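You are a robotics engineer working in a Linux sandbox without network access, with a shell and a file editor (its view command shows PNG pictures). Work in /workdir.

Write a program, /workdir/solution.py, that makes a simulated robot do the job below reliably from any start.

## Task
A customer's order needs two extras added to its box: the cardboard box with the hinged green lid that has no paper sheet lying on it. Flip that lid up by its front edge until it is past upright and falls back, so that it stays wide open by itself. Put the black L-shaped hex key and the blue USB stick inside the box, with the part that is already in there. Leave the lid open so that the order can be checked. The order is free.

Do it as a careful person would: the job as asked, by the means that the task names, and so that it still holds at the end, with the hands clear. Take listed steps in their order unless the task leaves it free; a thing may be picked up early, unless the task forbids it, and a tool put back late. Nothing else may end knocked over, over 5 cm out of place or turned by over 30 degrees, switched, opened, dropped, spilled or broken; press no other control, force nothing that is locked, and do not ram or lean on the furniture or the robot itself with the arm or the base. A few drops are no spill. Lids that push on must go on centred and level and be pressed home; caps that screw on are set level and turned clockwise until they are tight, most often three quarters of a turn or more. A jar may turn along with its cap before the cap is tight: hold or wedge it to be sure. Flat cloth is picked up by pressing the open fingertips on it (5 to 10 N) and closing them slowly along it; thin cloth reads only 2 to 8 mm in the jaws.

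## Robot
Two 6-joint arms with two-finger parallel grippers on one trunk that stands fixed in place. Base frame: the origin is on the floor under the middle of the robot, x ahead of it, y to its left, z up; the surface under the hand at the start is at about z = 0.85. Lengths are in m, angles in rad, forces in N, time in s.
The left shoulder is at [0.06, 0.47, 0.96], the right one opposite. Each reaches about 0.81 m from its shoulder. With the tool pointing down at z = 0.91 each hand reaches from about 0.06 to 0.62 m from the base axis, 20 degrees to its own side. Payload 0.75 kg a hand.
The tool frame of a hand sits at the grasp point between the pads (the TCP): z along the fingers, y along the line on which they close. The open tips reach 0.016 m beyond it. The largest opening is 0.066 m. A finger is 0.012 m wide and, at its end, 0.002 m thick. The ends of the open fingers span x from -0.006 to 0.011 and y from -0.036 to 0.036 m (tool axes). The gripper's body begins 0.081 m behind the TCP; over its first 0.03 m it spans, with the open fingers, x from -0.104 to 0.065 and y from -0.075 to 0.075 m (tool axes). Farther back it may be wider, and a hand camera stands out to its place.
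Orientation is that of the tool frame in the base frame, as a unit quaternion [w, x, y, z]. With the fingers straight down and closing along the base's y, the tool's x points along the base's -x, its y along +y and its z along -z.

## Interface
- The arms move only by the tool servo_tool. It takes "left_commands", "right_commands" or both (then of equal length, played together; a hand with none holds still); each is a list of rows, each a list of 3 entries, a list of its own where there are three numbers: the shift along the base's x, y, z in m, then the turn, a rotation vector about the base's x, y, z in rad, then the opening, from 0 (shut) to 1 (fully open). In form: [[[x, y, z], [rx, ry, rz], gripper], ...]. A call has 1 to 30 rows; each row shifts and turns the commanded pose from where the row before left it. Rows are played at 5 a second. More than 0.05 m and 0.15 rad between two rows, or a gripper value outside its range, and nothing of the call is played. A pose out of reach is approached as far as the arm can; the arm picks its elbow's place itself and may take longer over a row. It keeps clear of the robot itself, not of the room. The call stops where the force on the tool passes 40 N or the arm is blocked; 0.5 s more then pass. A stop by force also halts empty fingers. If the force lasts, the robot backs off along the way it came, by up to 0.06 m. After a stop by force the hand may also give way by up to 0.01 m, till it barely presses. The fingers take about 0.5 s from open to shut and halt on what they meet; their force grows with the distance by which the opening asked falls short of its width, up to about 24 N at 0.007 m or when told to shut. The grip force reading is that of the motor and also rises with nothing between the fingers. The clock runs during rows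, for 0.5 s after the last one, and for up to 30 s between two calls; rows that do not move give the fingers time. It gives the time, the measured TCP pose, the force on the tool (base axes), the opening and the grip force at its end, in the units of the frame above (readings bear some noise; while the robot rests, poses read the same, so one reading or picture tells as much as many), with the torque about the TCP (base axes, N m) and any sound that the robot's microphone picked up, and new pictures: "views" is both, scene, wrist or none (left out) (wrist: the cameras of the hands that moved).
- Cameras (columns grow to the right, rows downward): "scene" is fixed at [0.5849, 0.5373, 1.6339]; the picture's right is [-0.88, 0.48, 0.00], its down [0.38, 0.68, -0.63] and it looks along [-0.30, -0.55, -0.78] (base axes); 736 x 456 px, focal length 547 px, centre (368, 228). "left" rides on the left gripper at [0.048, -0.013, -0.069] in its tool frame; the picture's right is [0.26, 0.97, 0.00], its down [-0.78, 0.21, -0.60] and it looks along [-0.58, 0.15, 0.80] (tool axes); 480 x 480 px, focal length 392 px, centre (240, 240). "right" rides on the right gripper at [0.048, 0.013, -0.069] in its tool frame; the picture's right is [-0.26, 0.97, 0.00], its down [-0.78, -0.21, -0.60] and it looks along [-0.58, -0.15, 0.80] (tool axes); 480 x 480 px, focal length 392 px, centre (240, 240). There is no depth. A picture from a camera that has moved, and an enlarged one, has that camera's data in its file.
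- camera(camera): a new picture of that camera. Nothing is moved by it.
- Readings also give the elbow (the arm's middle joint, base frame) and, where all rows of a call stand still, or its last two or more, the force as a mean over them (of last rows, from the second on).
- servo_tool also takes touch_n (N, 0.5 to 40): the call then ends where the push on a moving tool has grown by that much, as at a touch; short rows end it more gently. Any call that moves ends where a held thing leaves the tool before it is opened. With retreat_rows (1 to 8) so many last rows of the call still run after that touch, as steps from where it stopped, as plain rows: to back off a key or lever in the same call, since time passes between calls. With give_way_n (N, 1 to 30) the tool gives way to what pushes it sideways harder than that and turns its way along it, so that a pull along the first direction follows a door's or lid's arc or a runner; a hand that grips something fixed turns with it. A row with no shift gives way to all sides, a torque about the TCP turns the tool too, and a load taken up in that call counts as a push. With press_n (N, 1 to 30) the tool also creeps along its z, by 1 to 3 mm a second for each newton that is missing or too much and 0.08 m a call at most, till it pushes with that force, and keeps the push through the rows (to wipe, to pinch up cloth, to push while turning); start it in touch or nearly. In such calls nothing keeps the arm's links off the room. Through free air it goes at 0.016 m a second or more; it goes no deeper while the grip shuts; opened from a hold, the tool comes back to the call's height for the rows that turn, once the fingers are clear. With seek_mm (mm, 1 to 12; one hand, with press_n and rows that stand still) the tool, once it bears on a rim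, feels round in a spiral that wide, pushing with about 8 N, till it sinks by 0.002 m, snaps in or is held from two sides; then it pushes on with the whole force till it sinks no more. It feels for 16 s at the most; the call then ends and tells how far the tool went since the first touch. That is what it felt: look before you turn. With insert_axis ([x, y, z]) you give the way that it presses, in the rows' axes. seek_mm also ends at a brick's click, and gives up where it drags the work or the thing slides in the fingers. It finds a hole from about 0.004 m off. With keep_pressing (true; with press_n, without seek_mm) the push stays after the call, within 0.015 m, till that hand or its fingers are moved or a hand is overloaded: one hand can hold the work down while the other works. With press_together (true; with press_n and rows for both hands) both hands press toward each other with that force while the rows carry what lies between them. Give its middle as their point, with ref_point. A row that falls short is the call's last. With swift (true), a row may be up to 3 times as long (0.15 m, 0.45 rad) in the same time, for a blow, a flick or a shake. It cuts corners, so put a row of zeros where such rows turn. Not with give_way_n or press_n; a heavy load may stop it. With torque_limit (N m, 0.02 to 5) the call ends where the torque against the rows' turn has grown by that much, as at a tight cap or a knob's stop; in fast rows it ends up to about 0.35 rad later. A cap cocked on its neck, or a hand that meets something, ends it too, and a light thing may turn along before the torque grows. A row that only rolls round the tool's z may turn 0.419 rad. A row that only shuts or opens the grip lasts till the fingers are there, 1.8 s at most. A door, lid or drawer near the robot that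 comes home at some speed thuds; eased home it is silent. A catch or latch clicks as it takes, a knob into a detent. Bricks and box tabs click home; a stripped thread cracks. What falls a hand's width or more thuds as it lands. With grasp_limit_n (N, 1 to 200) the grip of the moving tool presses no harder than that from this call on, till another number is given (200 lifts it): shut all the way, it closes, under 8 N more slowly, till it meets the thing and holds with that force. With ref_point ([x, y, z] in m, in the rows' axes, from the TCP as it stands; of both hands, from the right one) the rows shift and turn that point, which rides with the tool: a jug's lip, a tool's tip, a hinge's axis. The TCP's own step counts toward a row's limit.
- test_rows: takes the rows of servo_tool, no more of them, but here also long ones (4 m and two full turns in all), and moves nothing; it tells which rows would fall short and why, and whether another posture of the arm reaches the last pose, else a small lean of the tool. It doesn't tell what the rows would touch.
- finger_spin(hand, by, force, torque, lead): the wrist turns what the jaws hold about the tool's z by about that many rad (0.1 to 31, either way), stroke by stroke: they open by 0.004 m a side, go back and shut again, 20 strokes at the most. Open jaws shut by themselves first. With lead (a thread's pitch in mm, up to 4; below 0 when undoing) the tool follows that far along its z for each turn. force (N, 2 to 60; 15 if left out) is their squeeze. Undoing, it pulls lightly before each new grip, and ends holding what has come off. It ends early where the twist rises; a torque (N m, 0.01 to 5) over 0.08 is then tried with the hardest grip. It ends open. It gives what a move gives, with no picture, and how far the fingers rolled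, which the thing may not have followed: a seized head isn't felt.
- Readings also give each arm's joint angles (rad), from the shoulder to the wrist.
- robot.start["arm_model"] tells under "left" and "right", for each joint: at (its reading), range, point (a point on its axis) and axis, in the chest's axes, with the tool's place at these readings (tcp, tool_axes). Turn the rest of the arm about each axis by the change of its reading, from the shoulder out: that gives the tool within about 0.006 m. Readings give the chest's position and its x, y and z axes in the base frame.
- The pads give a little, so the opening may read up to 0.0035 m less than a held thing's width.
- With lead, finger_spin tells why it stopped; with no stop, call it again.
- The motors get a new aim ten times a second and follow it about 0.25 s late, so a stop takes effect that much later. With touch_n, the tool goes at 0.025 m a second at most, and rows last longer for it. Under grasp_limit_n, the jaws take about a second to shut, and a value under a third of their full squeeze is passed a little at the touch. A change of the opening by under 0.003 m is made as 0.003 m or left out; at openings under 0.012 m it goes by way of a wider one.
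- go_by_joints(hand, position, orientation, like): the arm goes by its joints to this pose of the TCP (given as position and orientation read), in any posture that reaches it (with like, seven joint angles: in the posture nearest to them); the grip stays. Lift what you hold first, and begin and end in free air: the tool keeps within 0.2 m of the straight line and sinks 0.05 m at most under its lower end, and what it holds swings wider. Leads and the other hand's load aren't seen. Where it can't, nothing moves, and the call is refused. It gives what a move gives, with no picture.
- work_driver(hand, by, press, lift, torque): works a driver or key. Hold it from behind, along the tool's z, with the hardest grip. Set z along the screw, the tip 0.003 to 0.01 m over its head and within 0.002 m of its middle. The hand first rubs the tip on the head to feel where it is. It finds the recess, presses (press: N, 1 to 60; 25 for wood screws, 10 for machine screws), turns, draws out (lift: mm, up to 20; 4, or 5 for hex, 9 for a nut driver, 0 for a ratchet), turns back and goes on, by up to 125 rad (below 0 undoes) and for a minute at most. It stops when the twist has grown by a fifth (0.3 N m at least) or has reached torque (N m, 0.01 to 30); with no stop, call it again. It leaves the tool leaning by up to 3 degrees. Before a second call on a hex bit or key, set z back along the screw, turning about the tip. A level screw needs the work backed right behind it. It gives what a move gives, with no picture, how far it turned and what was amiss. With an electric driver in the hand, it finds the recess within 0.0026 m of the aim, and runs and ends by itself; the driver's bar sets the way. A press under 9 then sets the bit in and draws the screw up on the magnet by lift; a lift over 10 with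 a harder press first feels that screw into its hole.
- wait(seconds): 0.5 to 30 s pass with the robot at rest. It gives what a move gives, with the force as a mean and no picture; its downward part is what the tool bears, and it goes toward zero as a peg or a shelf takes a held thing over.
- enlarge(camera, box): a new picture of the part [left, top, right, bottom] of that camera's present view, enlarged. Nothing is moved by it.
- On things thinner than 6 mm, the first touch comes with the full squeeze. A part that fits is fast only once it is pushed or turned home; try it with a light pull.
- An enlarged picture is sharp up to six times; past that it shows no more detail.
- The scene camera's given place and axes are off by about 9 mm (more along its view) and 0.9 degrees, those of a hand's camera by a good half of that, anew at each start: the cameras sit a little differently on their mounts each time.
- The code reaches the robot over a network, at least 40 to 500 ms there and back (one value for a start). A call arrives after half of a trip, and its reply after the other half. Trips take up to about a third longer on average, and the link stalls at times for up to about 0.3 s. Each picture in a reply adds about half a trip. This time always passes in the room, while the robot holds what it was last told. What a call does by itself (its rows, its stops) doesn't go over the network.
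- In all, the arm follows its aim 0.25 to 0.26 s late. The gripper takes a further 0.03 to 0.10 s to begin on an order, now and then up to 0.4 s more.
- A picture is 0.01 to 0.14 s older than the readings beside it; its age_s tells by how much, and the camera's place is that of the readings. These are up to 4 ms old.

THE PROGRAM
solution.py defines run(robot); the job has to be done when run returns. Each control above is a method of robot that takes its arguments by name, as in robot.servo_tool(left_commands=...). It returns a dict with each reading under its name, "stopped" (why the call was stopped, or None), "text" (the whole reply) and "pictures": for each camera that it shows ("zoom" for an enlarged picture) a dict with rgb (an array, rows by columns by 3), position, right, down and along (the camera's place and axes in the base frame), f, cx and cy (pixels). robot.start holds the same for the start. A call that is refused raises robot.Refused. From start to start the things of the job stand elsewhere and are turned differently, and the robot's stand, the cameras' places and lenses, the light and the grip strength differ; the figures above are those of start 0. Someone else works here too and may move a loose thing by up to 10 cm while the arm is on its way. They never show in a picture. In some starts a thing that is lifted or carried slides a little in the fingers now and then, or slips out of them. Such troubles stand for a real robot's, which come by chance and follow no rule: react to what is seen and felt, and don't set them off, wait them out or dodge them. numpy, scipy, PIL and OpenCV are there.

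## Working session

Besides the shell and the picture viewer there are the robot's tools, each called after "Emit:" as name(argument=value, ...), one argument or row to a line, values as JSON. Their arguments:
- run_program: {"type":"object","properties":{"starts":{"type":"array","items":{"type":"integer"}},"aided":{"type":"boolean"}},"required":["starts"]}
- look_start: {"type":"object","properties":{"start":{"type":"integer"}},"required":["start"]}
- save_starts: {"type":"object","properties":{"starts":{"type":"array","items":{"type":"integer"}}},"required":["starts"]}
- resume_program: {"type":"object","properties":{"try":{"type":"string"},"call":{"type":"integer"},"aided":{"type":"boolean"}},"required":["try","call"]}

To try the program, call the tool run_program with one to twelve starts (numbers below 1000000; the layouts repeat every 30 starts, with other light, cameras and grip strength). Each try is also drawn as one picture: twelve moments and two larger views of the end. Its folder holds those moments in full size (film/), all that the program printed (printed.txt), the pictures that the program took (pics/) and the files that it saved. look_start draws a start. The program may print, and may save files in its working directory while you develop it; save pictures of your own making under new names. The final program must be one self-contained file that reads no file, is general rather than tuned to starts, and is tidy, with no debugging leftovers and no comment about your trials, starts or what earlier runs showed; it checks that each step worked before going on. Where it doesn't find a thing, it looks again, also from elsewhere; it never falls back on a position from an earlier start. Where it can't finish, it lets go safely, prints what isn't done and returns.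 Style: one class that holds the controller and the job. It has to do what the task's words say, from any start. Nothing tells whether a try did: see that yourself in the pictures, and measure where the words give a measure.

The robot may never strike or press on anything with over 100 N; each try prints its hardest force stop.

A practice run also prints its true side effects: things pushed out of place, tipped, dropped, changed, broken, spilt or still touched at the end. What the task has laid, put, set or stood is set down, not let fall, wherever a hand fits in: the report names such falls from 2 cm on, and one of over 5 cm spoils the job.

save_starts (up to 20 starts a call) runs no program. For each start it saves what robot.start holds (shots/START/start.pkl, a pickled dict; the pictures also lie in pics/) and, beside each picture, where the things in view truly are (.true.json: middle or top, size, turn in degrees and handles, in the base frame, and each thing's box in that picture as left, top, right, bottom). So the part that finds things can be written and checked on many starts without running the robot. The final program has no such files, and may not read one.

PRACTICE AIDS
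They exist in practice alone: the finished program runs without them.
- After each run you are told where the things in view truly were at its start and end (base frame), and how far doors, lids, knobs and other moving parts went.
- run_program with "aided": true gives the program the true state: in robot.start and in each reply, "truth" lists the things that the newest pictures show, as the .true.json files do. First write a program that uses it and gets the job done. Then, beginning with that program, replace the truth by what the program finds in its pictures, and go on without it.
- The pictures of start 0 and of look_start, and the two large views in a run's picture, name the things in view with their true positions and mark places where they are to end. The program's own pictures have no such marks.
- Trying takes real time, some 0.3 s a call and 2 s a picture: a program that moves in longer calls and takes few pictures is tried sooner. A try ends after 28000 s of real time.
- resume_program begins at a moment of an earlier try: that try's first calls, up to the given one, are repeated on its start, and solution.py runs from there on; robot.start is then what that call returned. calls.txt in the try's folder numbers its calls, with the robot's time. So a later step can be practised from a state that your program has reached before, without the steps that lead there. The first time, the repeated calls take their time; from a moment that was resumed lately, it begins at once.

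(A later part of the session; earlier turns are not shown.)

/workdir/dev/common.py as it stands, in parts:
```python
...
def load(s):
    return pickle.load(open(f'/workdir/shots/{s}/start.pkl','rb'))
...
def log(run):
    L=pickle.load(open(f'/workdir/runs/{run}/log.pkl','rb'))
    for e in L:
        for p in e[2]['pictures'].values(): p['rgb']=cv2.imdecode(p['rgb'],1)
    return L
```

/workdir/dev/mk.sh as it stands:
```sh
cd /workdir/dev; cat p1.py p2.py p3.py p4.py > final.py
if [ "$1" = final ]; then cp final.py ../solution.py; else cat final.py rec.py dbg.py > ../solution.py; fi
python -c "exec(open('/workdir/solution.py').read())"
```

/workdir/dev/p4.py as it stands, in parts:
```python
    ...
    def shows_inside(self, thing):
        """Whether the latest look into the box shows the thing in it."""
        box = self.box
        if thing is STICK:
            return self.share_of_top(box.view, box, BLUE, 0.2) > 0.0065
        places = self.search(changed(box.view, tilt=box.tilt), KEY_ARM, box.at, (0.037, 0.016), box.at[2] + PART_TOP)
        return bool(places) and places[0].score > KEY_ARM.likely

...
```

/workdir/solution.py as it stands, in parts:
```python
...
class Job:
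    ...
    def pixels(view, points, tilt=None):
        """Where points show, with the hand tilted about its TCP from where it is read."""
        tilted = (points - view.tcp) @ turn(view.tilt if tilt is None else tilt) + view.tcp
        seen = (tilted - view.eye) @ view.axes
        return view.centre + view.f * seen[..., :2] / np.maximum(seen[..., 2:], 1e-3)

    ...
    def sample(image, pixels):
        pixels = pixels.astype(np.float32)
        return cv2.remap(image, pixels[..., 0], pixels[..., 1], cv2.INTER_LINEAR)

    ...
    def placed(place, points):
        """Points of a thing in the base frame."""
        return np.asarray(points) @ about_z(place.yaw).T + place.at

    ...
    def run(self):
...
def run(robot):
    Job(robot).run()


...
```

```bash
cd /workdir; python dev/sum.py 019; python dev/marg.py 019; awk 'length>120{print FILENAME": "FNR}' dev/final.py
```

```text
019_start60 TT [0.009] |  
019_start62 TT [0.008] |  
019_start65 TT [0.016] |  
019_start69 TT [0.017] |  
019_start71 TT [0.023] | 33:pick hex key moved 
019_start76 TT [0.02] |  
019_start82 TT [0.01] |  
019_start87 TT [0.018] | 37:pick hex key moved 
close USB stick 8 med 0.7 0.64@019:60/64 0.65@019:62/64 0.68@019:87/84 0.69@019:76/68
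close hex key 10 med 0.75 -0.1@019:87/37 0.13@019:71/33 0.44@019:82/36 0.6@019:71/49
lid 42 med 162.5 155.0@019:60/24 155.0@019:60/28 155.0@019:60/54 155.0@019:87/27
lift 0.5 8 med 0.9 0.84@019:82/9 0.86@019:76/11 0.88@019:69/9 0.88@019:71/9
lift 1.5 8 med 0.77 0.72@019:71/11 0.74@019:69/11 0.76@019:60/11 0.77@019:65/13
spot USB stick 10 med 0.78 0.78@019:60/61 0.78@019:62/61 0.78@019:65/67 0.78@019:69/62
spot box with the green lid 12 med 0.82 0.61@019:69/7 0.63@019:87/11 0.73@019:65/7 0.78@019:60/7
spot hex key 18 med 0.93 0.8@019:71/42 0.84@019:87/48 0.9@019:82/29 0.9@019:82/33
spot open box 42 med 0.93 0.89@019:69/27 0.89@019:69/55 0.9@019:69/23 0.91@019:60/58
spot open box watch 34 med 0.91 0.78@019:69/43 0.78@019:82/81 0.81@019:69/78 0.81@019:71/59
```

View /workdir/runs/019_start87/film.png

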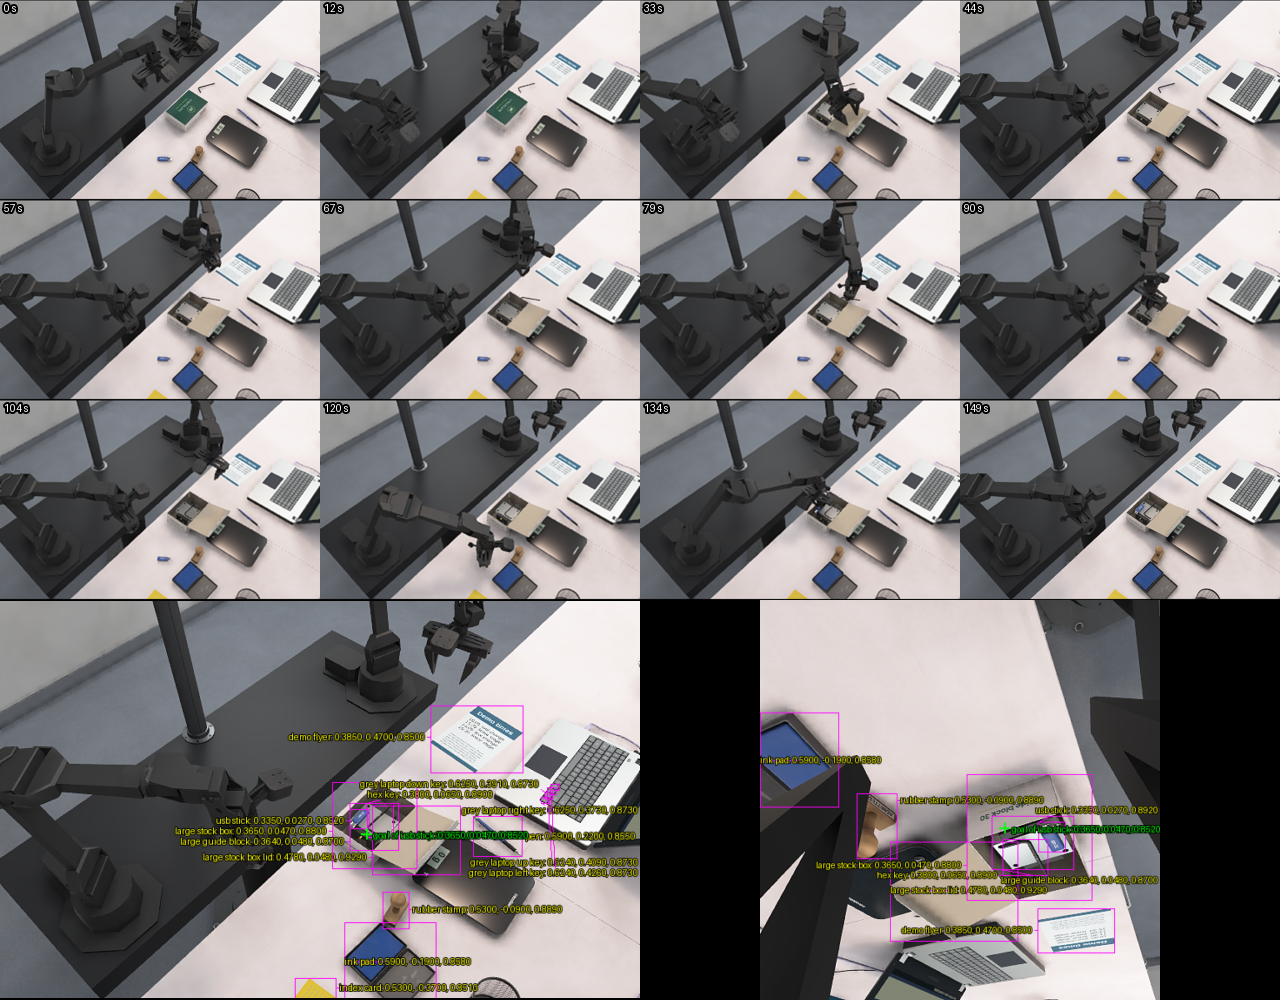

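```bash
cd /workdir; cat dev/replay.py; cat dev/rec.py; cat dev/common.py; grep -h "share_of_top" runs/01[3-9]*/dbg.txt | grep ", 2, " | awk '{print $NF}' | sort -n | head -20 | tr '\n' ' '
```

```text
"""replay a logged run through its own solution.py and try the present vision on the same views"""
import sys,copy,time,numpy as np
from common import log
new={}; exec(open('/workdir/dev/final.py').read(),new)
TH={t.name:t for t in (new[k] for k in ('SHUT_BOX','OPEN_BOX','KEY','STICK'))}
N=new['Job'].__new__(new['Job'])
class Done(BaseException): pass
class Fake:
    class Refused(Exception): pass
    def __init__(s,L): s.L=L; s.i=0; s.start=L[0][2]
    def __getattr__(s,n):
        def call(**k):
            s.i+=1
            if s.i>=len(s.L) or s.L[s.i][0]!=n: raise Done
            return s.L[s.i][2]
        return call
def f(p): return 'None' if p is None else f'{np.round(p.at*1e3)} s{p.score:.2f}'
for run in sys.argv[1:]:
    src=open(f'/workdir/runs/{run}/solution.py').read().split('class Recorder')[0]; old={}; exec(src,old)
    rb=Fake(log(run)); J=old['Job']; ospot,ofit=J.spot,J.fit; out=[]
    def spot(s,view,thing,near,within=0.13):
        fr=sys._getframe(1).f_locals; lead=fr.get('lead') or s.box
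        r=ospot(s,view,thing,near,within); q=N.spot(view,TH[thing.name],lead,within)
        if (r is None)!=(q is None) or (r and (np.linalg.norm(r.at-q.at)>0.004 or q.score<r.score-0.05)): out.append(f'{rb.i} {thing.name[:6]} {f(r)} -> {f(q)}')
        return r
    def fit(s,view,thing,place):
        r=ofit(s,view,thing,place)
        if sys._getframe(1).f_code.co_name=='pick':
            q=N.between_fingers(view,TH[thing.name],place); ok=r.score>=0.4
            if ok!=(q is not None) or (ok and np.linalg.norm(r.at-q.at)>0.002): out.append(f'{rb.i} close {f(r)} -> {f(q)}')
        return r
    J.spot,J.fit=spot,fit
    try: J(rb).run()
    except Done: pass
    print(run,f'{rb.i}/{len(rb.L)-1}','; '.join(out),flush=True)


class Recorder:
    """Development only: keeps every reply."""
    def __init__(s, robot):
        s._r = robot; s.start = robot.start; s.Refused = robot.Refused; s.log = []; s.truth = {}; s.tag = ''
        s.keep('start', {}, robot.start)
    def keep(s, name, args, r):
        import cv2
        for t in r.get('truth') or []:
            if 'centre' in t: s.truth[t['name']] = t
        d = {k: v for k, v in r.items() if k not in ('pictures', 'truth')}
        d['truth'] = {k: v for k, v in s.truth.items() if 'box' in k or 'block' in k or k in ('hex key', 'usb stick')}
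        d['pictures'] = {c: dict(p, rgb=cv2.imencode('.png', p['rgb'])[1]) for c, p in (r.get('pictures') or {}).items()}
        s.log.append((name, args, d, s.tag))
    def __getattr__(s, name):
        def call(**k):
            r = getattr(s._r, name)(**k); s.keep(name, k, r); return r
        return call
    def save(s):
        import pickle
        pickle.dump(s.log, open('log.pkl', 'wb'))
import pickle, json, numpy as np, cv2
def load(s):
    return pickle.load(open(f'/workdir/shots/{s}/start.pkl','rb'))
def truth(s):
    T={}
    for c in ('scene','left','right'):
        for t in json.load(open(f'/workdir/shots/{s}/pics/000_{c}.true.json'))['things']:
            T.setdefault(t['name'],t)
    return T
def save(p,rgb): cv2.imwrite(p,cv2.cvtColor(rgb,cv2.COLOR_RGB2BGR))
def sheet(ims,cols):
    h=max(i.shape[0] for i in ims); w=max(i.shape[1] for i in ims)
    rows=(len(ims)+cols-1)//cols
    S=np.zeros((rows*h,cols*w,3),np.uint8)
    for k,i in enumerate(ims):
        S[k//cols*h:k//cols*h+i.shape[0],k%cols*w:k%cols*w+i.shape[1]]=i
    return S
def label(im,t):
    im=np.ascontiguousarray(im).copy()
    cv2.putText(im,str(t),(4,18),cv2.FONT_HERSHEY_SIMPLEX,0.6,(255,0,255),2); return im
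def log(run):
    L=pickle.load(open(f'/workdir/runs/{run}/log.pkl','rb'))
    for e in L:
        for p in e[2]['pictures'].values(): p['rgb']=cv2.imdecode(p['rgb'],1)
    return L
0.008 0.009 0.010 0.013 0.014 0.014 0.014 0.014 0.015 0.016 0.016 0.017 0.018 0.018 0.018 0.019 0.020 0.021 0.021 0.021 
```

```bash
cd /workdir; cat > dev/inside.py <<'E'
"""blue share / key score at every look into the box, against the truth"""
import sys,numpy as np,glob,pickle,cv2
from common import log,save,sheet,label
from multiprocessing import Pool
class Done(BaseException): pass
class Fake:
    class Refused(Exception): pass
    def __init__(s,L): s.L=L; s.i=0; s.start=L[0][2]
    def __getattr__(s,n):
        def call(**k):
            s.i+=1
            if s.i>=len(s.L) or s.L[s.i][0]!=n: raise Done
            return s.L[s.i][2]
        return call
def one(run):
    src=open(f'/workdir/runs/{run}/solution.py').read().split('class Recorder')[0]; old={}; exec(src,old)
    rb=Fake(log(run)); J=old['Job']; o=J.lid_angle; out=[]
    def la(s,box):
        T=rb.L[rb.i][2]['truth']
        ins=[T[n]['centre'][2]>0.87 if n in T else None for n in ('hex key','usb stick')]
        top=np.meshgrid(np.arange(-.0555,.0555,0.001),np.arange(-.084,.084,0.001),[0.061])
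        px=s.pixels(box.view,s.placed(box,np.stack(top,axis=-1)[:,:,0]),box.tilt)
        rgb=list(rb.L[rb.i][2]['pictures'].values())[0]['rgb']
        out.append(dict(run=run,i=rb.i,ins=ins,ch=s.sample(box.view.image,px),rgb=s.sample(rgb,px),hand=box.view.hand))
        return o(s,box)
    J.lid_angle=la
    try: J(rb).run()
    except Done: pass
    except Exception as e: print(run,e)
    return out
if __name__=='__main__':
    runs=[d.split('/')[-1] for a in sys.argv[1:] for d in sorted(glob.glob('/workdir/runs/'+a+'*')) if glob.glob(d+'/log.pkl')]
    with Pool(4) as p: R=sum(p.map(one,runs),[])
    pickle.dump(R,open('/workdir/v/inside.pkl','wb'))
E
nproc; cd dev; time python inside.py 015 016 017 018 019; python - <<'E'
import pickle,numpy as np
R=pickle.load(open('/workdir/v/inside.pkl','rb'))
for th in (0.08,0.1,0.12,0.15,0.2):
    pos=sorted(np.mean(r['ch'][...,2]>th) for r in R if r['ins'][1]); neg=sorted(np.mean(r['ch'][...,2]>th) for r in R if not r['ins'][1])
    print(th,len(pos),np.round(pos[:6],4),len(neg),np.round(neg[-6:],4))
E
```

```text
2
Not done: putting the hex key into the box: the hex key was not found on the table and does not show in the box.
0.08 39 [0.0177 0.0218 0.0245 0.0323 0.0328 0.0333] 181 [0.     0.     0.     0.     0.     0.0003]
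0.1 39 [0.0169 0.0199 0.0227 0.0306 0.0317 0.0317] 181 [0. 0. 0. 0. 0. 0.]
0.12 39 [0.016  0.0187 0.0215 0.0293 0.0295 0.0302] 181 [0. 0. 0. 0. 0. 0.]
0.15 39 [0.0144 0.0172 0.0196 0.0263 0.027  0.0271] 181 [0. 0. 0. 0. 0. 0.]
0.2 39 [0.0093 0.0094 0.0095 0.0099 0.0104 0.0132] 181 [0. 0. 0. 0. 0. 0.]
real	2m26.196s
user	4m36.279s
sys	0m3.602s
```

```bash
cd /workdir; sed -i 's/box, BLUE, 0.2) > 0.0065/box, BLUE, 0.12) > 0.005/' dev/p4.py; bash dev/mk.sh final; grep -n "BLUE, 0.12" solution.py; awk 'length>120{print FILENAME": "FNR}' solution.py
python - <<'E'
import ast,re
src=open('/workdir/solution.py').read(); t=ast.parse(src)
names=set()
for n in ast.walk(t):
    if isinstance(n,(ast.FunctionDef,ast.ClassDef)): names.add(n.name)
for n in t.body:
    if isinstance(n,ast.Assign):
        for x in ast.walk(n.targets[0]):
            if isinstance(x,ast.Name): names.add(x.id)
    if isinstance(n,(ast.Import,ast.ImportFrom)):
        for a in n.names: names.add(a.asname or a.name)
print('used once only:',[k for k in names if len(re.findall(r'\b'+k+r'\b',src))<2])
for f in ast.walk(t):
    if isinstance(f,ast.FunctionDef):
        st={x.id for x in ast.walk(f) if isinstance(x,ast.Name) and isinstance(x.ctx,ast.Store)}|{a.arg for a in f.args.args}
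        ld={x.id for x in ast.walk(f) if isinstance(x,ast.Name) and isinstance(x.ctx,ast.Load)}
        if st-ld-{'_','self'}: print(f.name,st-ld)
print('classes',[n.name for n in ast.walk(t) if isinstance(n,ast.ClassDef)], 'open(' in src, 'truth' in src)
E
md5sum solution.py; cp solution.py dev/solution_v1.py
```

```text
844:            return self.share_of_top(box.view, box, BLUE, 0.12) > 0.005
used once only: ['__init__']
pick {'_', 'yaw'}
classes ['Job'] False False
34520e8cd9a84b6d3e8e6bf46cb82d4a  solution.py
```

Emit:
run_program(
  starts=[100,101,102,103,104,105,106,107,108,109,110,111],
  aided=false,
)

```text
start 100: the program ran to its end; ended at 110 s after 84 calls; force stops 0; side effects: none; picture: runs/020_start100/film.png
truly, at the start (base frame, m): large stock box lid middle [0.306, 0.0, 0.91], turned to -0.0 degrees (shut 0.0, open 165.0); hex key middle [0.348, 0.198, 0.852], turned -81.0 degrees; usb stick middle [0.405, -0.181, 0.854], turned 122.0 degrees; large stock box middle [0.31, 0.0, 0.88], turned -90.0 degrees; rubber stamp middle [0.48, -0.14, 0.889], turned -82.0 degrees; kitchen scale tare button middle [0.477, -0.03, 0.869], slid to -0.0 (shut 0.0, open 0.002); pen middle [0.54, 0.17, 0.855], turned -10.0 degrees; ink pad middle [0.54, -0.24, 0.858], turned -94.0 degrees; kitchen scale middle [0.56, 0.03, 0.859], turned -87.0 degrees; demo flyer middle [0.335, 0.42, 0.85], its own corners [[0.25, 0.323, 0.85], [0.398, 0.308, 0.85], [0.42, 0.517, 0.85], [0.272, 0.532, 0.85]], 100% lying open; grey laptop right key middle [0.575, 0.323, 0.873], slid to -0.0 (shut 0.0, open 0.002); grey laptop down key middle [0.575, 0.341, 0.873], slid to -0.0 (shut 0.0, open 0.002); index card middle [0.48, -0.42, 0.851],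 turned -85.0 degrees; grey laptop end key middle [0.593, 0.323, 0.873], slid to -0.0 (shut 0.0, open 0.002)
truly, at the end (base frame, m): large stock box lid middle [0.429, 0.001, 0.931], turned to 162.5 degrees (shut 0.0, open 165.0); hex key middle [0.335, 0.008, 0.889], turned -93.0 degrees; large stock box top [0.317, 0.0, 0.852], turned -89.0 degrees; usb stick middle [0.295, -0.003, 0.892], turned 91.0 degrees; demo flyer middle [0.335, 0.42, 0.85], its own corners [[0.25, 0.323, 0.85], [0.398, 0.308, 0.85], [0.42, 0.517, 0.85], [0.272, 0.532, 0.85]], 100% lying open; index card middle [0.48, -0.42, 0.851], turned -85.0 degrees; rubber stamp middle [0.48, -0.14, 0.889], turned -82.0 degrees; ink pad middle [0.54, -0.24, 0.858], turned -94.0 degrees; grey laptop right key middle [0.575, 0.323, 0.873], slid to -0.0 (shut 0.0, open 0.002); grey laptop down key middle [0.575, 0.341, 0.873], slid to -0.0 (shut 0.0, open 0.002); grey laptop up key middle [0.574, 0.359, 0.873], slid to -0.0 (shut 0.0, open 0.002); grey laptop left key middle [0.574, 0.376, 0.873], slid to -0.0 (shut 0.0, open 0.002); large guide block middle [0.317, 0.0, 0.87], turned -87.0 degrees; large stock box middle [0.317, 0.0, 0.88], turned -89.0 degrees; grey laptop ctrl key middle [0.574, 0.394, 0.873], slid to -0.0 (shut 0.0, open 0.002); pen middle [0.54, 0.17, 0.855], turned -10.0 degrees
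truly, parts that move: large stock box lid turns from 0 (shut) to 165 (open) degrees: -0 at the start, -0 to 162.5 on the way, 162.5 at the end; kitchen scale tare button slides from 0 (shut) to 2 (open) mm: -0 at the start, -0 to -0 on the way, -0 at the end; grey laptop right key slides from 0 (shut) to 2 (open) mm: -0 at the start, -0 to -0 on the way, -0 at the end; grey laptop down key slides from 0 (shut) to 2 (open) mm: -0 at the start, -0 to -0 on the way, -0 at the end; grey laptop end key slides from 0 (shut) to 2 (open) mm: -0 at the start, -0 to -0 on the way, -0 at the end; grey laptop alt key slides from 0 (shut) to 2 (open) mm: -0 at the start, -0 to -0 on the way, -0 at the end; grey laptop ctrl key slides from 0 (shut) to 2 (open) mm: -0 at the start, -0 to -0 on the way, -0 at the end; grey laptop left key slides from 0 (shut) to 2 (open) mm: -0 at the start, -0 to -0 on the way, -0 at the end

start 101: the program ran to its end; ended at 122 s after 85 calls; force stops 0; side effects: none; picture: runs/020_start101/film.png
truly, at the start (base frame, m): large stock box lid middle [0.356, 0.05, 0.91], turned to -0.0 degrees (shut 0.0, open 165.0); hex key middle [0.41, 0.275, 0.852], turned 161.0 degrees; usb stick middle [0.368, -0.281, 0.854], turned -26.0 degrees; large stock box middle [0.36, 0.05, 0.88], turned -90.0 degrees; rubber stamp middle [0.53, -0.09, 0.889], turned -82.0 degrees; kitchen scale tare button middle [0.527, 0.02, 0.869], slid to -0.0 (shut 0.0, open 0.002); pen middle [0.59, 0.22, 0.855], turned -10.0 degrees; demo flyer middle [0.385, 0.47, 0.85], its own corners [[0.301, 0.373, 0.85], [0.448, 0.358, 0.85], [0.47, 0.567, 0.85], [0.322, 0.582, 0.85]], 100% lying open; kitchen scale middle [0.61, 0.08, 0.859], turned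 -87.0 degrees; ink pad middle [0.59, -0.19, 0.858], turned -94.0 degrees; grey laptop right key middle [0.625, 0.373, 0.873], slid to -0.0 (shut 0.0, open 0.002)
truly, at the end (base frame, m): large stock box lid middle [0.478, 0.047, 0.928], turned to 165.0 degrees (shut 0.0, open 165.0); hex key middle [0.384, 0.03, 0.89], turned 88.0 degrees; large stock box top [0.366, 0.049, 0.852], turned -91.0 degrees; usb stick middle [0.339, 0.031, 0.892], turned -91.0 degrees; demo flyer middle [0.385, 0.47, 0.85], its own corners [[0.301, 0.373, 0.85], [0.448, 0.358, 0.85], [0.47, 0.567, 0.85], [0.322, 0.582, 0.85]], 100% lying open; index card middle [0.53, -0.37, 0.851], turned -85.0 degrees; rubber stamp middle [0.53, -0.09, 0.889], turned -82.0 degrees; ink pad middle [0.59, -0.19, 0.858], turned -94.0 degrees; water bottle middle [0.54, -0.51, 0.956], turned -70.0 degrees; large stock box middle [0.366, 0.049, 0.88], turned -91.0 degrees; large guide block middle [0.367, 0.05, 0.87], turned -89.0 degrees; grey laptop right key middle [0.625, 0.373, 0.873], slid to -0.0 (shut 0.0, open 0.002); grey laptop down key middle [0.625, 0.391, 0.873], slid to -0.0 (shut 0.0, open 0.002); grey laptop up key middle [0.624, 0.409, 0.873], slid to -0.0 (shut 0.0, open 0.002); grey laptop left key middle [0.624, 0.426, 0.873], slid to -0.0 (shut 0.0, open 0.002); grey laptop ctrl key middle [0.624, 0.444, 0.873], slid to -0.0 (shut 0.0, open 0.002)
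truly, parts that move: large stock box lid turns from 0 (shut) to 165 (open) degrees: -0 at the start, -0 to 165 on the way, 165 at the end; kitchen scale tare button slides from 0 (shut) to 2 (open) mm: -0 at the start, -0 to -0 on the way, -0 at the end; grey laptop right key slides from 0 (shut) to 2 (open) mm: -0 at the start, -0 to -0 on the way, -0 at the end; grey laptop up key slides from 0 (shut) to 2 (open) mm: -0 at the start, -0 to -0 on the way, -0 at the end; grey laptop down key slides from 0 (shut) to 2 (open) mm: -0 at the start, -0 to -0 on the way, -0 at the end; grey laptop left key slides from 0 (shut) to 2 (open) mm: -0 at the start, -0 to -0 on the way, -0 at the end; grey laptop ctrl key slides from 0 (shut) to 2 (open) mm: -0 at the start, -0 to -0 on the way, -0 at the end; grey laptop alt key slides from 0 (shut) to 2 (open) mm: -0 at the start, -0 to -0 on the way, -0 at the end

start 102: the program ran to its end; ended at 136 s after 89 calls; force stops 0; side effects: none; picture: runs/020_start102/film.png
truly, at the start (base frame, m): large stock box lid middle [0.356, 0.05, 0.91], turned to -0.0 degrees (shut 0.0, open 165.0); hex key middle [0.401, 0.25, 0.852], turned -168.0 degrees; usb stick middle [0.367, -0.251, 0.854], turned 96.0 degrees; large stock box middle [0.36, 0.05, 0.88], turned -90.0 degrees; rubber stamp middle [0.53, -0.09, 0.889], turned -82.0 degrees; kitchen scale tare button middle [0.527, 0.021, 0.869], slid to -0.0 (shut 0.0, open 0.002); ink pad middle [0.59, -0.19, 0.858], turned -94.0 degrees; pen middle [0.59, 0.22, 0.855], turned -10.0 degrees; kitchen scale middle [0.61, 0.08, 0.859], turned -87.0 degrees
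truly, at the end (base frame, m): large stock box lid middle [0.484, 0.045, 0.929], turned to 165.0 degrees (shut 0.0, open 165.0); hex key middle [0.385, 0.069, 0.89], turned -86.0 degrees; large stock box top [0.372, 0.052, 0.852], turned -94.0 degrees; usb stick middle [0.349, 0.052, 0.892], turned 86.0 degrees; demo flyer middle [0.385, 0.47, 0.85], its own corners [[0.3, 0.373, 0.85], [0.448, 0.358, 0.85], [0.47, 0.567, 0.85], [0.322, 0.582, 0.85]], 100% lying open; index card middle [0.53, -0.37, 0.851], turned -85.0 degrees; rubber stamp middle [0.53, -0.09, 0.889], turned -82.0 degrees; ink pad middle [0.59, -0.19, 0.858], turned -94.0 degrees; water bottle middle [0.54, -0.51, 0.956], turned -70.0 degrees; grey laptop right key middle [0.625, 0.373, 0.873], slid to -0.0 (shut 0.0, open 0.002); grey laptop down key middle [0.625, 0.391, 0.873], slid to -0.0 (shut 0.0, open 0.002); large stock box middle [0.372, 0.052, 0.88], turned -94.0 degrees; large guide block middle [0.37, 0.053, 0.87], turned -92.0 degrees; pen middle [0.59, 0.22, 0.855], turned -10.0 degrees; grey laptop end key middle [0.642, 0.373, 0.873], slid to -0.0 (shut 0.0, open 0.002); grey laptop shift key middle [0.642, 0.407, 0.873], slid to -0.0 (shut 0.0, open 0.002)
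truly, parts that move: large stock box lid turns from 0 (shut) to 165 (open) degrees: -0 at the start, -0 to 165 on the way, 165 at the end; kitchen scale tare button slides from 0 (shut) to 2 (open) mm: -0 at the start, -0 to -0 on the way, -0 at the end; grey laptop up key slides from 0 (shut) to 2 (open) mm: -0 at the start, -0 to -0 on the way, -0 at the end; grey laptop left key slides from 0 (shut) to 2 (open) mm: -0 at the start, -0 to -0 on the way, -0 at the end; grey laptop down key slides from 0 (shut) to 2 (open) mm: -0 at the start, -0 to -0 on the way, -0 at the end; grey laptop ctrl key slides from 0 (shut) to 2 (open) mm: -0 at the start, -0 to -0 on the way, -0 at the end; grey laptop right key slides from 0 (shut) to 2 (open) mm: -0 at the start, -0 to -0 on the way, -0 at the end; grey laptop end key slides from 0 (shut) to 2 (open) mm: -0 at the start, -0 to -0 on the way, -0 at the end

start 103: the program ran to its end; ended at 148 s after 100 calls; force stops 0; side effects: none; picture: runs/020_start103/film.png
truly, at the start (base frame, m): large stock box lid middle [0.356, 0.05, 0.91], turned to -0.0 degrees (shut 0.0, open 165.0); hex key middle [0.321, 0.297, 0.852], turned -173.0 degrees; usb stick middle [0.381, -0.296, 0.854], turned -13.0 degrees; large stock box middle [0.36, 0.05, 0.88], turned -90.0 degrees; rubber stamp middle [0.53, -0.09, 0.889], turned -82.0 degrees; kitchen scale tare button middle [0.527, 0.021, 0.869], slid to -0.0 (shut 0.0, open 0.002); pen middle [0.59, 0.22, 0.855], turned -10.0 degrees; demo flyer middle [0.385, 0.47, 0.85], its own corners [[0.3, 0.373, 0.85], [0.448, 0.358, 0.85], [0.47, 0.567, 0.85], [0.322, 0.582, 0.85]], 100% lying open; ink pad middle [0.59, -0.19, 0.858], turned -94.0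 degrees; kitchen scale middle [0.61, 0.08, 0.859], turned -87.0 degrees
truly, at the end (base frame, m): large stock box lid middle [0.482, 0.049, 0.929], turned to 165.0 degrees (shut 0.0, open 165.0); hex key middle [0.389, 0.034, 0.89], turned 90.0 degrees; large stock box top [0.37, 0.049, 0.852], turned -90.0 degrees; usb stick middle [0.343, 0.028, 0.892], turned -91.0 degrees; demo flyer middle [0.385, 0.47, 0.85], its own corners [[0.3, 0.373, 0.85], [0.448, 0.358, 0.85], [0.47, 0.567, 0.85], [0.322, 0.582, 0.85]], 100% lying open; index card middle [0.53, -0.37, 0.851], turned -85.0 degrees; rubber stamp middle [0.53, -0.09, 0.889], turned -82.0 degrees; ink pad middle [0.59, -0.19, 0.858], turned -94.0 degrees; water bottle middle [0.54, -0.51, 0.956], turned -70.0 degrees; grey laptop right key middle [0.625, 0.373, 0.873], slid to -0.0 (shut 0.0, open 0.002); large guide block middle [0.365, 0.049, 0.87], turned -88.0 degrees; large stock box middle [0.37, 0.049, 0.88], turned -90.0 degrees; pen middle [0.59, 0.22, 0.855], turned -10.0 degrees; grey laptop end key middle [0.642, 0.373, 0.873], slid to -0.0 (shut 0.0, open 0.002); grey laptop shift key middle [0.642, 0.407, 0.873], slid to -0.0 (shut 0.0, open 0.002); grey laptop pgdn key middle [0.66, 0.373, 0.873], slid to -0.0 (shut 0.0, open 0.002)
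truly, parts that move: large stock box lid turns from 0 (shut) to 165 (open) degrees: -0 at the start, -0 to 165 on the way, 165 at the end; kitchen scale tare button slides from 0 (shut) to 2 (open) mm: -0 at the start, -0 to -0 on the way, -0 at the end; grey laptop up key slides from 0 (shut) to 2 (open) mm: -0 at the start, -0 to -0 on the way, -0 at the end; grey laptop down key slides from 0 (shut) to 2 (open) mm: -0 at the start, -0 to -0 on the way, -0 at the end; grey laptop left key slides from 0 (shut) to 2 (open) mm: -0 at the start, -0 to -0 on the way, -0 at the end; grey laptop right key slides from 0 (shut) to 2 (open) mm: -0 at the start, -0 to -0 on the way, -0 at the end; grey laptop ctrl key slides from 0 (shut) to 2 (open) mm: -0 at the start, -0 to -0 on the way, -0 at the end; grey laptop alt key slides from 0 (shut) to 2 (open) mm: -0 at the start, -0 to -0 on the way, -0 at the end

start 104: the program ran to its end; ended at 125 s after 86 calls; force stops 0; side effects: none; picture: runs/020_start104/film.png
truly, at the start (base frame, m): large stock box lid middle [0.356, 0.05, 0.91], turned to -0.0 degrees (shut 0.0, open 165.0); hex key middle [0.312, 0.274, 0.852], turned -135.0 degrees; usb stick middle [0.42, -0.077, 0.854], turned 3.0 degrees; large stock box middle [0.36, 0.05, 0.88], turned -90.0 degrees; rubber stamp middle [0.53, -0.09, 0.889], turned -82.0 degrees; kitchen scale tare button middle [0.527, 0.02, 0.869], slid to -0.0 (shut 0.0, open 0.002); pen middle [0.59, 0.22, 0.855], turned -10.0 degrees; demo flyer middle [0.385, 0.47, 0.85], its own corners [[0.301, 0.373, 0.85], [0.448, 0.358, 0.85], [0.47, 0.567, 0.85], [0.322, 0.582, 0.85]], 100% lying open; ink pad middle [0.59, -0.19, 0.858], turned -94.0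 degrees; kitchen scale middle [0.61, 0.08, 0.859], turned -87.0 degrees
truly, at the end (base frame, m): large stock box lid middle [0.483, 0.051, 0.932], turned to 161.9 degrees (shut 0.0, open 165.0); hex key middle [0.394, 0.059, 0.889], turned -91.0 degrees; large stock box top [0.372, 0.05, 0.852], turned -90.0 degrees; usb stick middle [0.344, 0.047, 0.892], turned 92.0 degrees; demo flyer middle [0.385, 0.47, 0.85], its own corners [[0.301, 0.373, 0.85], [0.448, 0.358, 0.85], [0.47, 0.567, 0.85], [0.322, 0.582, 0.85]], 100% lying open; index card middle [0.53, -0.37, 0.851], turned -85.0 degrees; rubber stamp middle [0.53, -0.09, 0.889], turned -82.0 degrees; ink pad middle [0.59, -0.19, 0.858], turned -94.0 degrees; water bottle middle [0.54, -0.51, 0.956], turned -70.0 degrees; grey laptop right key middle [0.625, 0.373, 0.873], slid to -0.0 (shut 0.0, open 0.002); pen middle [0.59, 0.22, 0.855], turned -10.0 degrees; grey laptop shift key middle [0.642, 0.407, 0.873], slid to -0.0 (shut 0.0, open 0.002); large guide block middle [0.372, 0.05, 0.87], turned -88.0 degrees; large stock box middle [0.372, 0.05, 0.88], turned -90.0 degrees; grey laptop pgdn key middle [0.66, 0.373, 0.873], slid to -0.0 (shut 0.0, open 0.002); grey laptop space key middle [0.623, 0.522, 0.873], slid to -0.0 (shut 0.0, open 0.002)
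truly, parts that move: large stock box lid turns from 0 (shut) to 165 (open) degrees: -0 at the start, -0 to 161.9 on the way, 161.9 at the end; kitchen scale tare button slides from 0 (shut) to 2 (open) mm: -0 at the start, -0 to -0 on the way, -0 at the end; grey laptop down key slides from 0 (shut) to 2 (open) mm: -0 at the start, -0 to -0 on the way, -0 at the end; grey laptop up key slides from 0 (shut) to 2 (open) mm: -0 at the start, -0 to -0 on the way, -0 at the end; grey laptop right key slides from 0 (shut) to 2 (open) mm: -0 at the start, -0 to -0 on the way, -0 at the end; grey laptop left key slides from 0 (shut) to 2 (open) mm: -0 at the start, -0 to -0 on the way, -0 at the end; grey laptop shift key slides from 0 (shut) to 2 (open) mm: -0 at the start, -0 to -0 on the way, -0 at the end; grey laptop semicolon key slides from 0 (shut) to 2 (open) mm: -0 at the start, -0 to -0 on the way, -0 at the end

start 105: the program ran to its end; ended at 125 s after 99 calls; force stops 0; side effects: none; picture: runs/020_start105/film.png
truly, at the start (base frame, m): large stock box lid middle [0.356, 0.1, 0.91], turned to -0.0 degrees (shut 0.0, open 165.0); hex key middle [0.336, 0.272, 0.852], turned 151.0 degrees; usb stick middle [0.428, -0.134, 0.854], turned 58.0 degrees; lid middle [0.54, -0.46, 1.06], turned -70.0 degrees; large stock box middle [0.36, 0.1, 0.88], turned -90.0 degrees; water bottle middle [0.54, -0.46, 0.956], turned -70.0 degrees; index card middle [0.53, -0.32, 0.851], turned -85.0 degrees; kitchen scale tare button middle [0.527, 0.071, 0.869], slid to -0.0 (shut 0.0, open 0.002); pen middle [0.59, 0.27, 0.855], turned -10.0 degrees
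truly, at the end (base frame, m): large stock box lid middle [0.486, 0.092, 0.929], turned to 164.9 degrees (shut 0.0, open 165.0); hex key middle [0.387, 0.083, 0.89], turned 84.0 degrees; usb stick middle [0.347, 0.104, 0.892], turned 85.0 degrees; demo flyer middle [0.385, 0.52, 0.85], its own corners [[0.3, 0.423, 0.85], [0.448, 0.408, 0.85], [0.47, 0.617, 0.85], [0.322, 0.632, 0.85]], 100% lying open; lid middle [0.54, -0.46, 1.06], turned -70.0 degrees; index card middle [0.53, -0.32, 0.851], turned -85.0 degrees; rubber stamp middle [0.53, -0.04, 0.889], turned -82.0 degrees; ink pad middle [0.59, -0.14, 0.858], turned -94.0 degrees; water bottle middle [0.54, -0.46, 0.956], turned -70.0 degrees; grey laptop right key middle [0.625, 0.423, 0.873], slid to -0.0 (shut 0.0, open 0.002); large stock box middle [0.374, 0.102, 0.88], turned -95.0 degrees; large guide block middle [0.376, 0.102, 0.87], turned -93.0 degrees; grey laptop end key middle [0.642, 0.423, 0.873], slid to -0.0 (shut 0.0, open 0.002); grey laptop shift key middle [0.642, 0.457, 0.873], slid to -0.0 (shut 0.0, open 0.002); grey laptop space key middle [0.623, 0.572, 0.873], slid to -0.0 (shut 0.0, open 0.002); grey laptop pgdn key middle [0.66, 0.423, 0.873], slid to -0.0 (shut 0.0, open 0.002)
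truly, parts that move: large stock box lid turns from 0 (shut) to 165 (open) degrees: -0 at the start, -0 to 164.9 on the way, 164.9 at the end; kitchen scale tare button slides from 0 (shut) to 2 (open) mm: -0 at the start, -0 to -0 on the way, -0 at the end; grey laptop right key slides from 0 (shut) to 2 (open) mm: -0 at the start, -0 to -0 on the way, -0 at the end; grey laptop down key slides from 0 (shut) to 2 (open) mm: -0 at the start, -0 to -0 on the way, -0 at the end; grey laptop up key slides from 0 (shut) to 2 (open) mm: -0 at the start, -0 to -0 on the way, -0 at the end; grey laptop left key slides from 0 (shut) to 2 (open) mm: -0 at the start, -0 to -0 on the way, -0 at the end; grey laptop ctrl key slides from 0 (shut) to 2 (open) mm: -0 at the start, -0 to -0 on the way, -0 at the end; grey laptop end key slides from 0 (shut) to 2 (open) mm: -0 at the start, -0 to -0 on the way, -0 at the end

start 106: the program ran to its end; ended at 324 s after 219 calls; force stops 1, the hardest at 40 N; side effects: none; picture: runs/020_start106/film.png
truly, at the start (base frame, m): large stock box lid middle [0.356, 0.1, 0.91], turned to -0.0 degrees (shut 0.0, open 165.0); hex key middle [0.294, 0.326, 0.852], turned -104.0 degrees; usb stick middle [0.325, -0.202, 0.854], turned -8.0 degrees; large stock box middle [0.36, 0.1, 0.88], turned -90.0 degrees; rubber stamp middle [0.53, -0.04, 0.889], turned -82.0 degrees; kitchen scale tare button middle [0.527, 0.071, 0.869], slid to -0.0 (shut 0.0, open 0.002); demo flyer middle [0.385, 0.52, 0.85], its own corners [[0.3, 0.423, 0.85], [0.448, 0.408, 0.85], [0.47, 0.617, 0.85], [0.322, 0.632, 0.85]], 100% lying open; ink pad middle [0.59, -0.14, 0.858], turned -94.0 degrees; pen middle [0.59, 0.27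, 0.855], turned -10.0 degrees; index card middle [0.53, -0.32, 0.851], turned -85.0 degrees; grey laptop right key middle [0.625, 0.423, 0.873], slid to -0.0 (shut 0.0, open 0.002); kitchen scale middle [0.61, 0.13, 0.859], turned -87.0 degrees; grey laptop down key middle [0.625, 0.441, 0.873], slid to -0.0 (shut 0.0, open 0.002)
truly, at the end (base frame, m): large stock box lid middle [0.485, 0.095, 0.928], turned to 165.0 degrees (shut 0.0, open 165.0); hex key middle [0.391, 0.106, 0.89], turned -90.0 degrees; usb stick middle [0.343, 0.076, 0.892], turned -88.0 degrees; demo flyer middle [0.385, 0.52, 0.85], its own corners [[0.3, 0.423, 0.85], [0.448, 0.408, 0.85], [0.47, 0.617, 0.85], [0.322, 0.632, 0.85]], 100% lying open; lid middle [0.54, -0.46, 1.06], turned -70.0 degrees; index card middle [0.53, -0.32, 0.851], turned -85.0 degrees; rubber stamp middle [0.53, -0.039, 0.889], turned -81.0 degrees; ink pad middle [0.59, -0.14, 0.858], turned -94.0 degrees; water bottle middle [0.54, -0.46, 0.956], turned -70.0 degrees; grey laptop right key middle [0.625, 0.423, 0.873], slid to -0.0 (shut 0.0, open 0.002); grey laptop down key middle [0.625, 0.441, 0.873], slid to -0.0 (shut 0.0, open 0.002); grey laptop up key middle [0.624, 0.459, 0.873], slid to -0.0 (shut 0.0, open 0.002); pen middle [0.59, 0.27, 0.855], turned -10.0 degrees; grey laptop left key middle [0.624, 0.477, 0.873], slid to -0.0 (shut 0.0, open 0.002); large guide block middle [0.374, 0.096, 0.87], turned -87.0 degrees; grey laptop ctrl key middle [0.624, 0.494, 0.873], slid to -0.0 (shut 0.0, open 0.002)
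truly, parts that move: large stock box lid turns from 0 (shut) to 165 (open) degrees: -0 at the start, -0 to 165 on the way, 165 at the end; kitchen scale tare button slides from 0 (shut) to 2 (open) mm: -0 at the start, -0 to -0 on the way, -0 at the end; grey laptop right key slides from 0 (shut) to 2 (open) mm: -0 at the start, -0 to -0 on the way, -0 at the end; grey laptop down key slides from 0 (shut) to 2 (open) mm: -0 at the start, -0 to -0 on the way, -0 at the end; grey laptop up key slides from 0 (shut) to 2 (open) mm: -0 at the start, -0 to -0 on the way, -0 at the end; grey laptop left key slides from 0 (shut) to 2 (open) mm: -0 at the start, -0 to -0 on the way, -0 at the end; grey laptop ctrl key slides from 0 (shut) to 2 (open) mm: -0 at the start, -0 to -0 on the way, -0 at the end; grey laptop end key slides from 0 (shut) to 2 (open) mm: -0 at the start, -0 to -0 on the way, -0 at the end

start 107: the program ran to its end; ended at 116 s after 84 calls; force stops 0; side effects: none; picture: runs/020_start107/film.png
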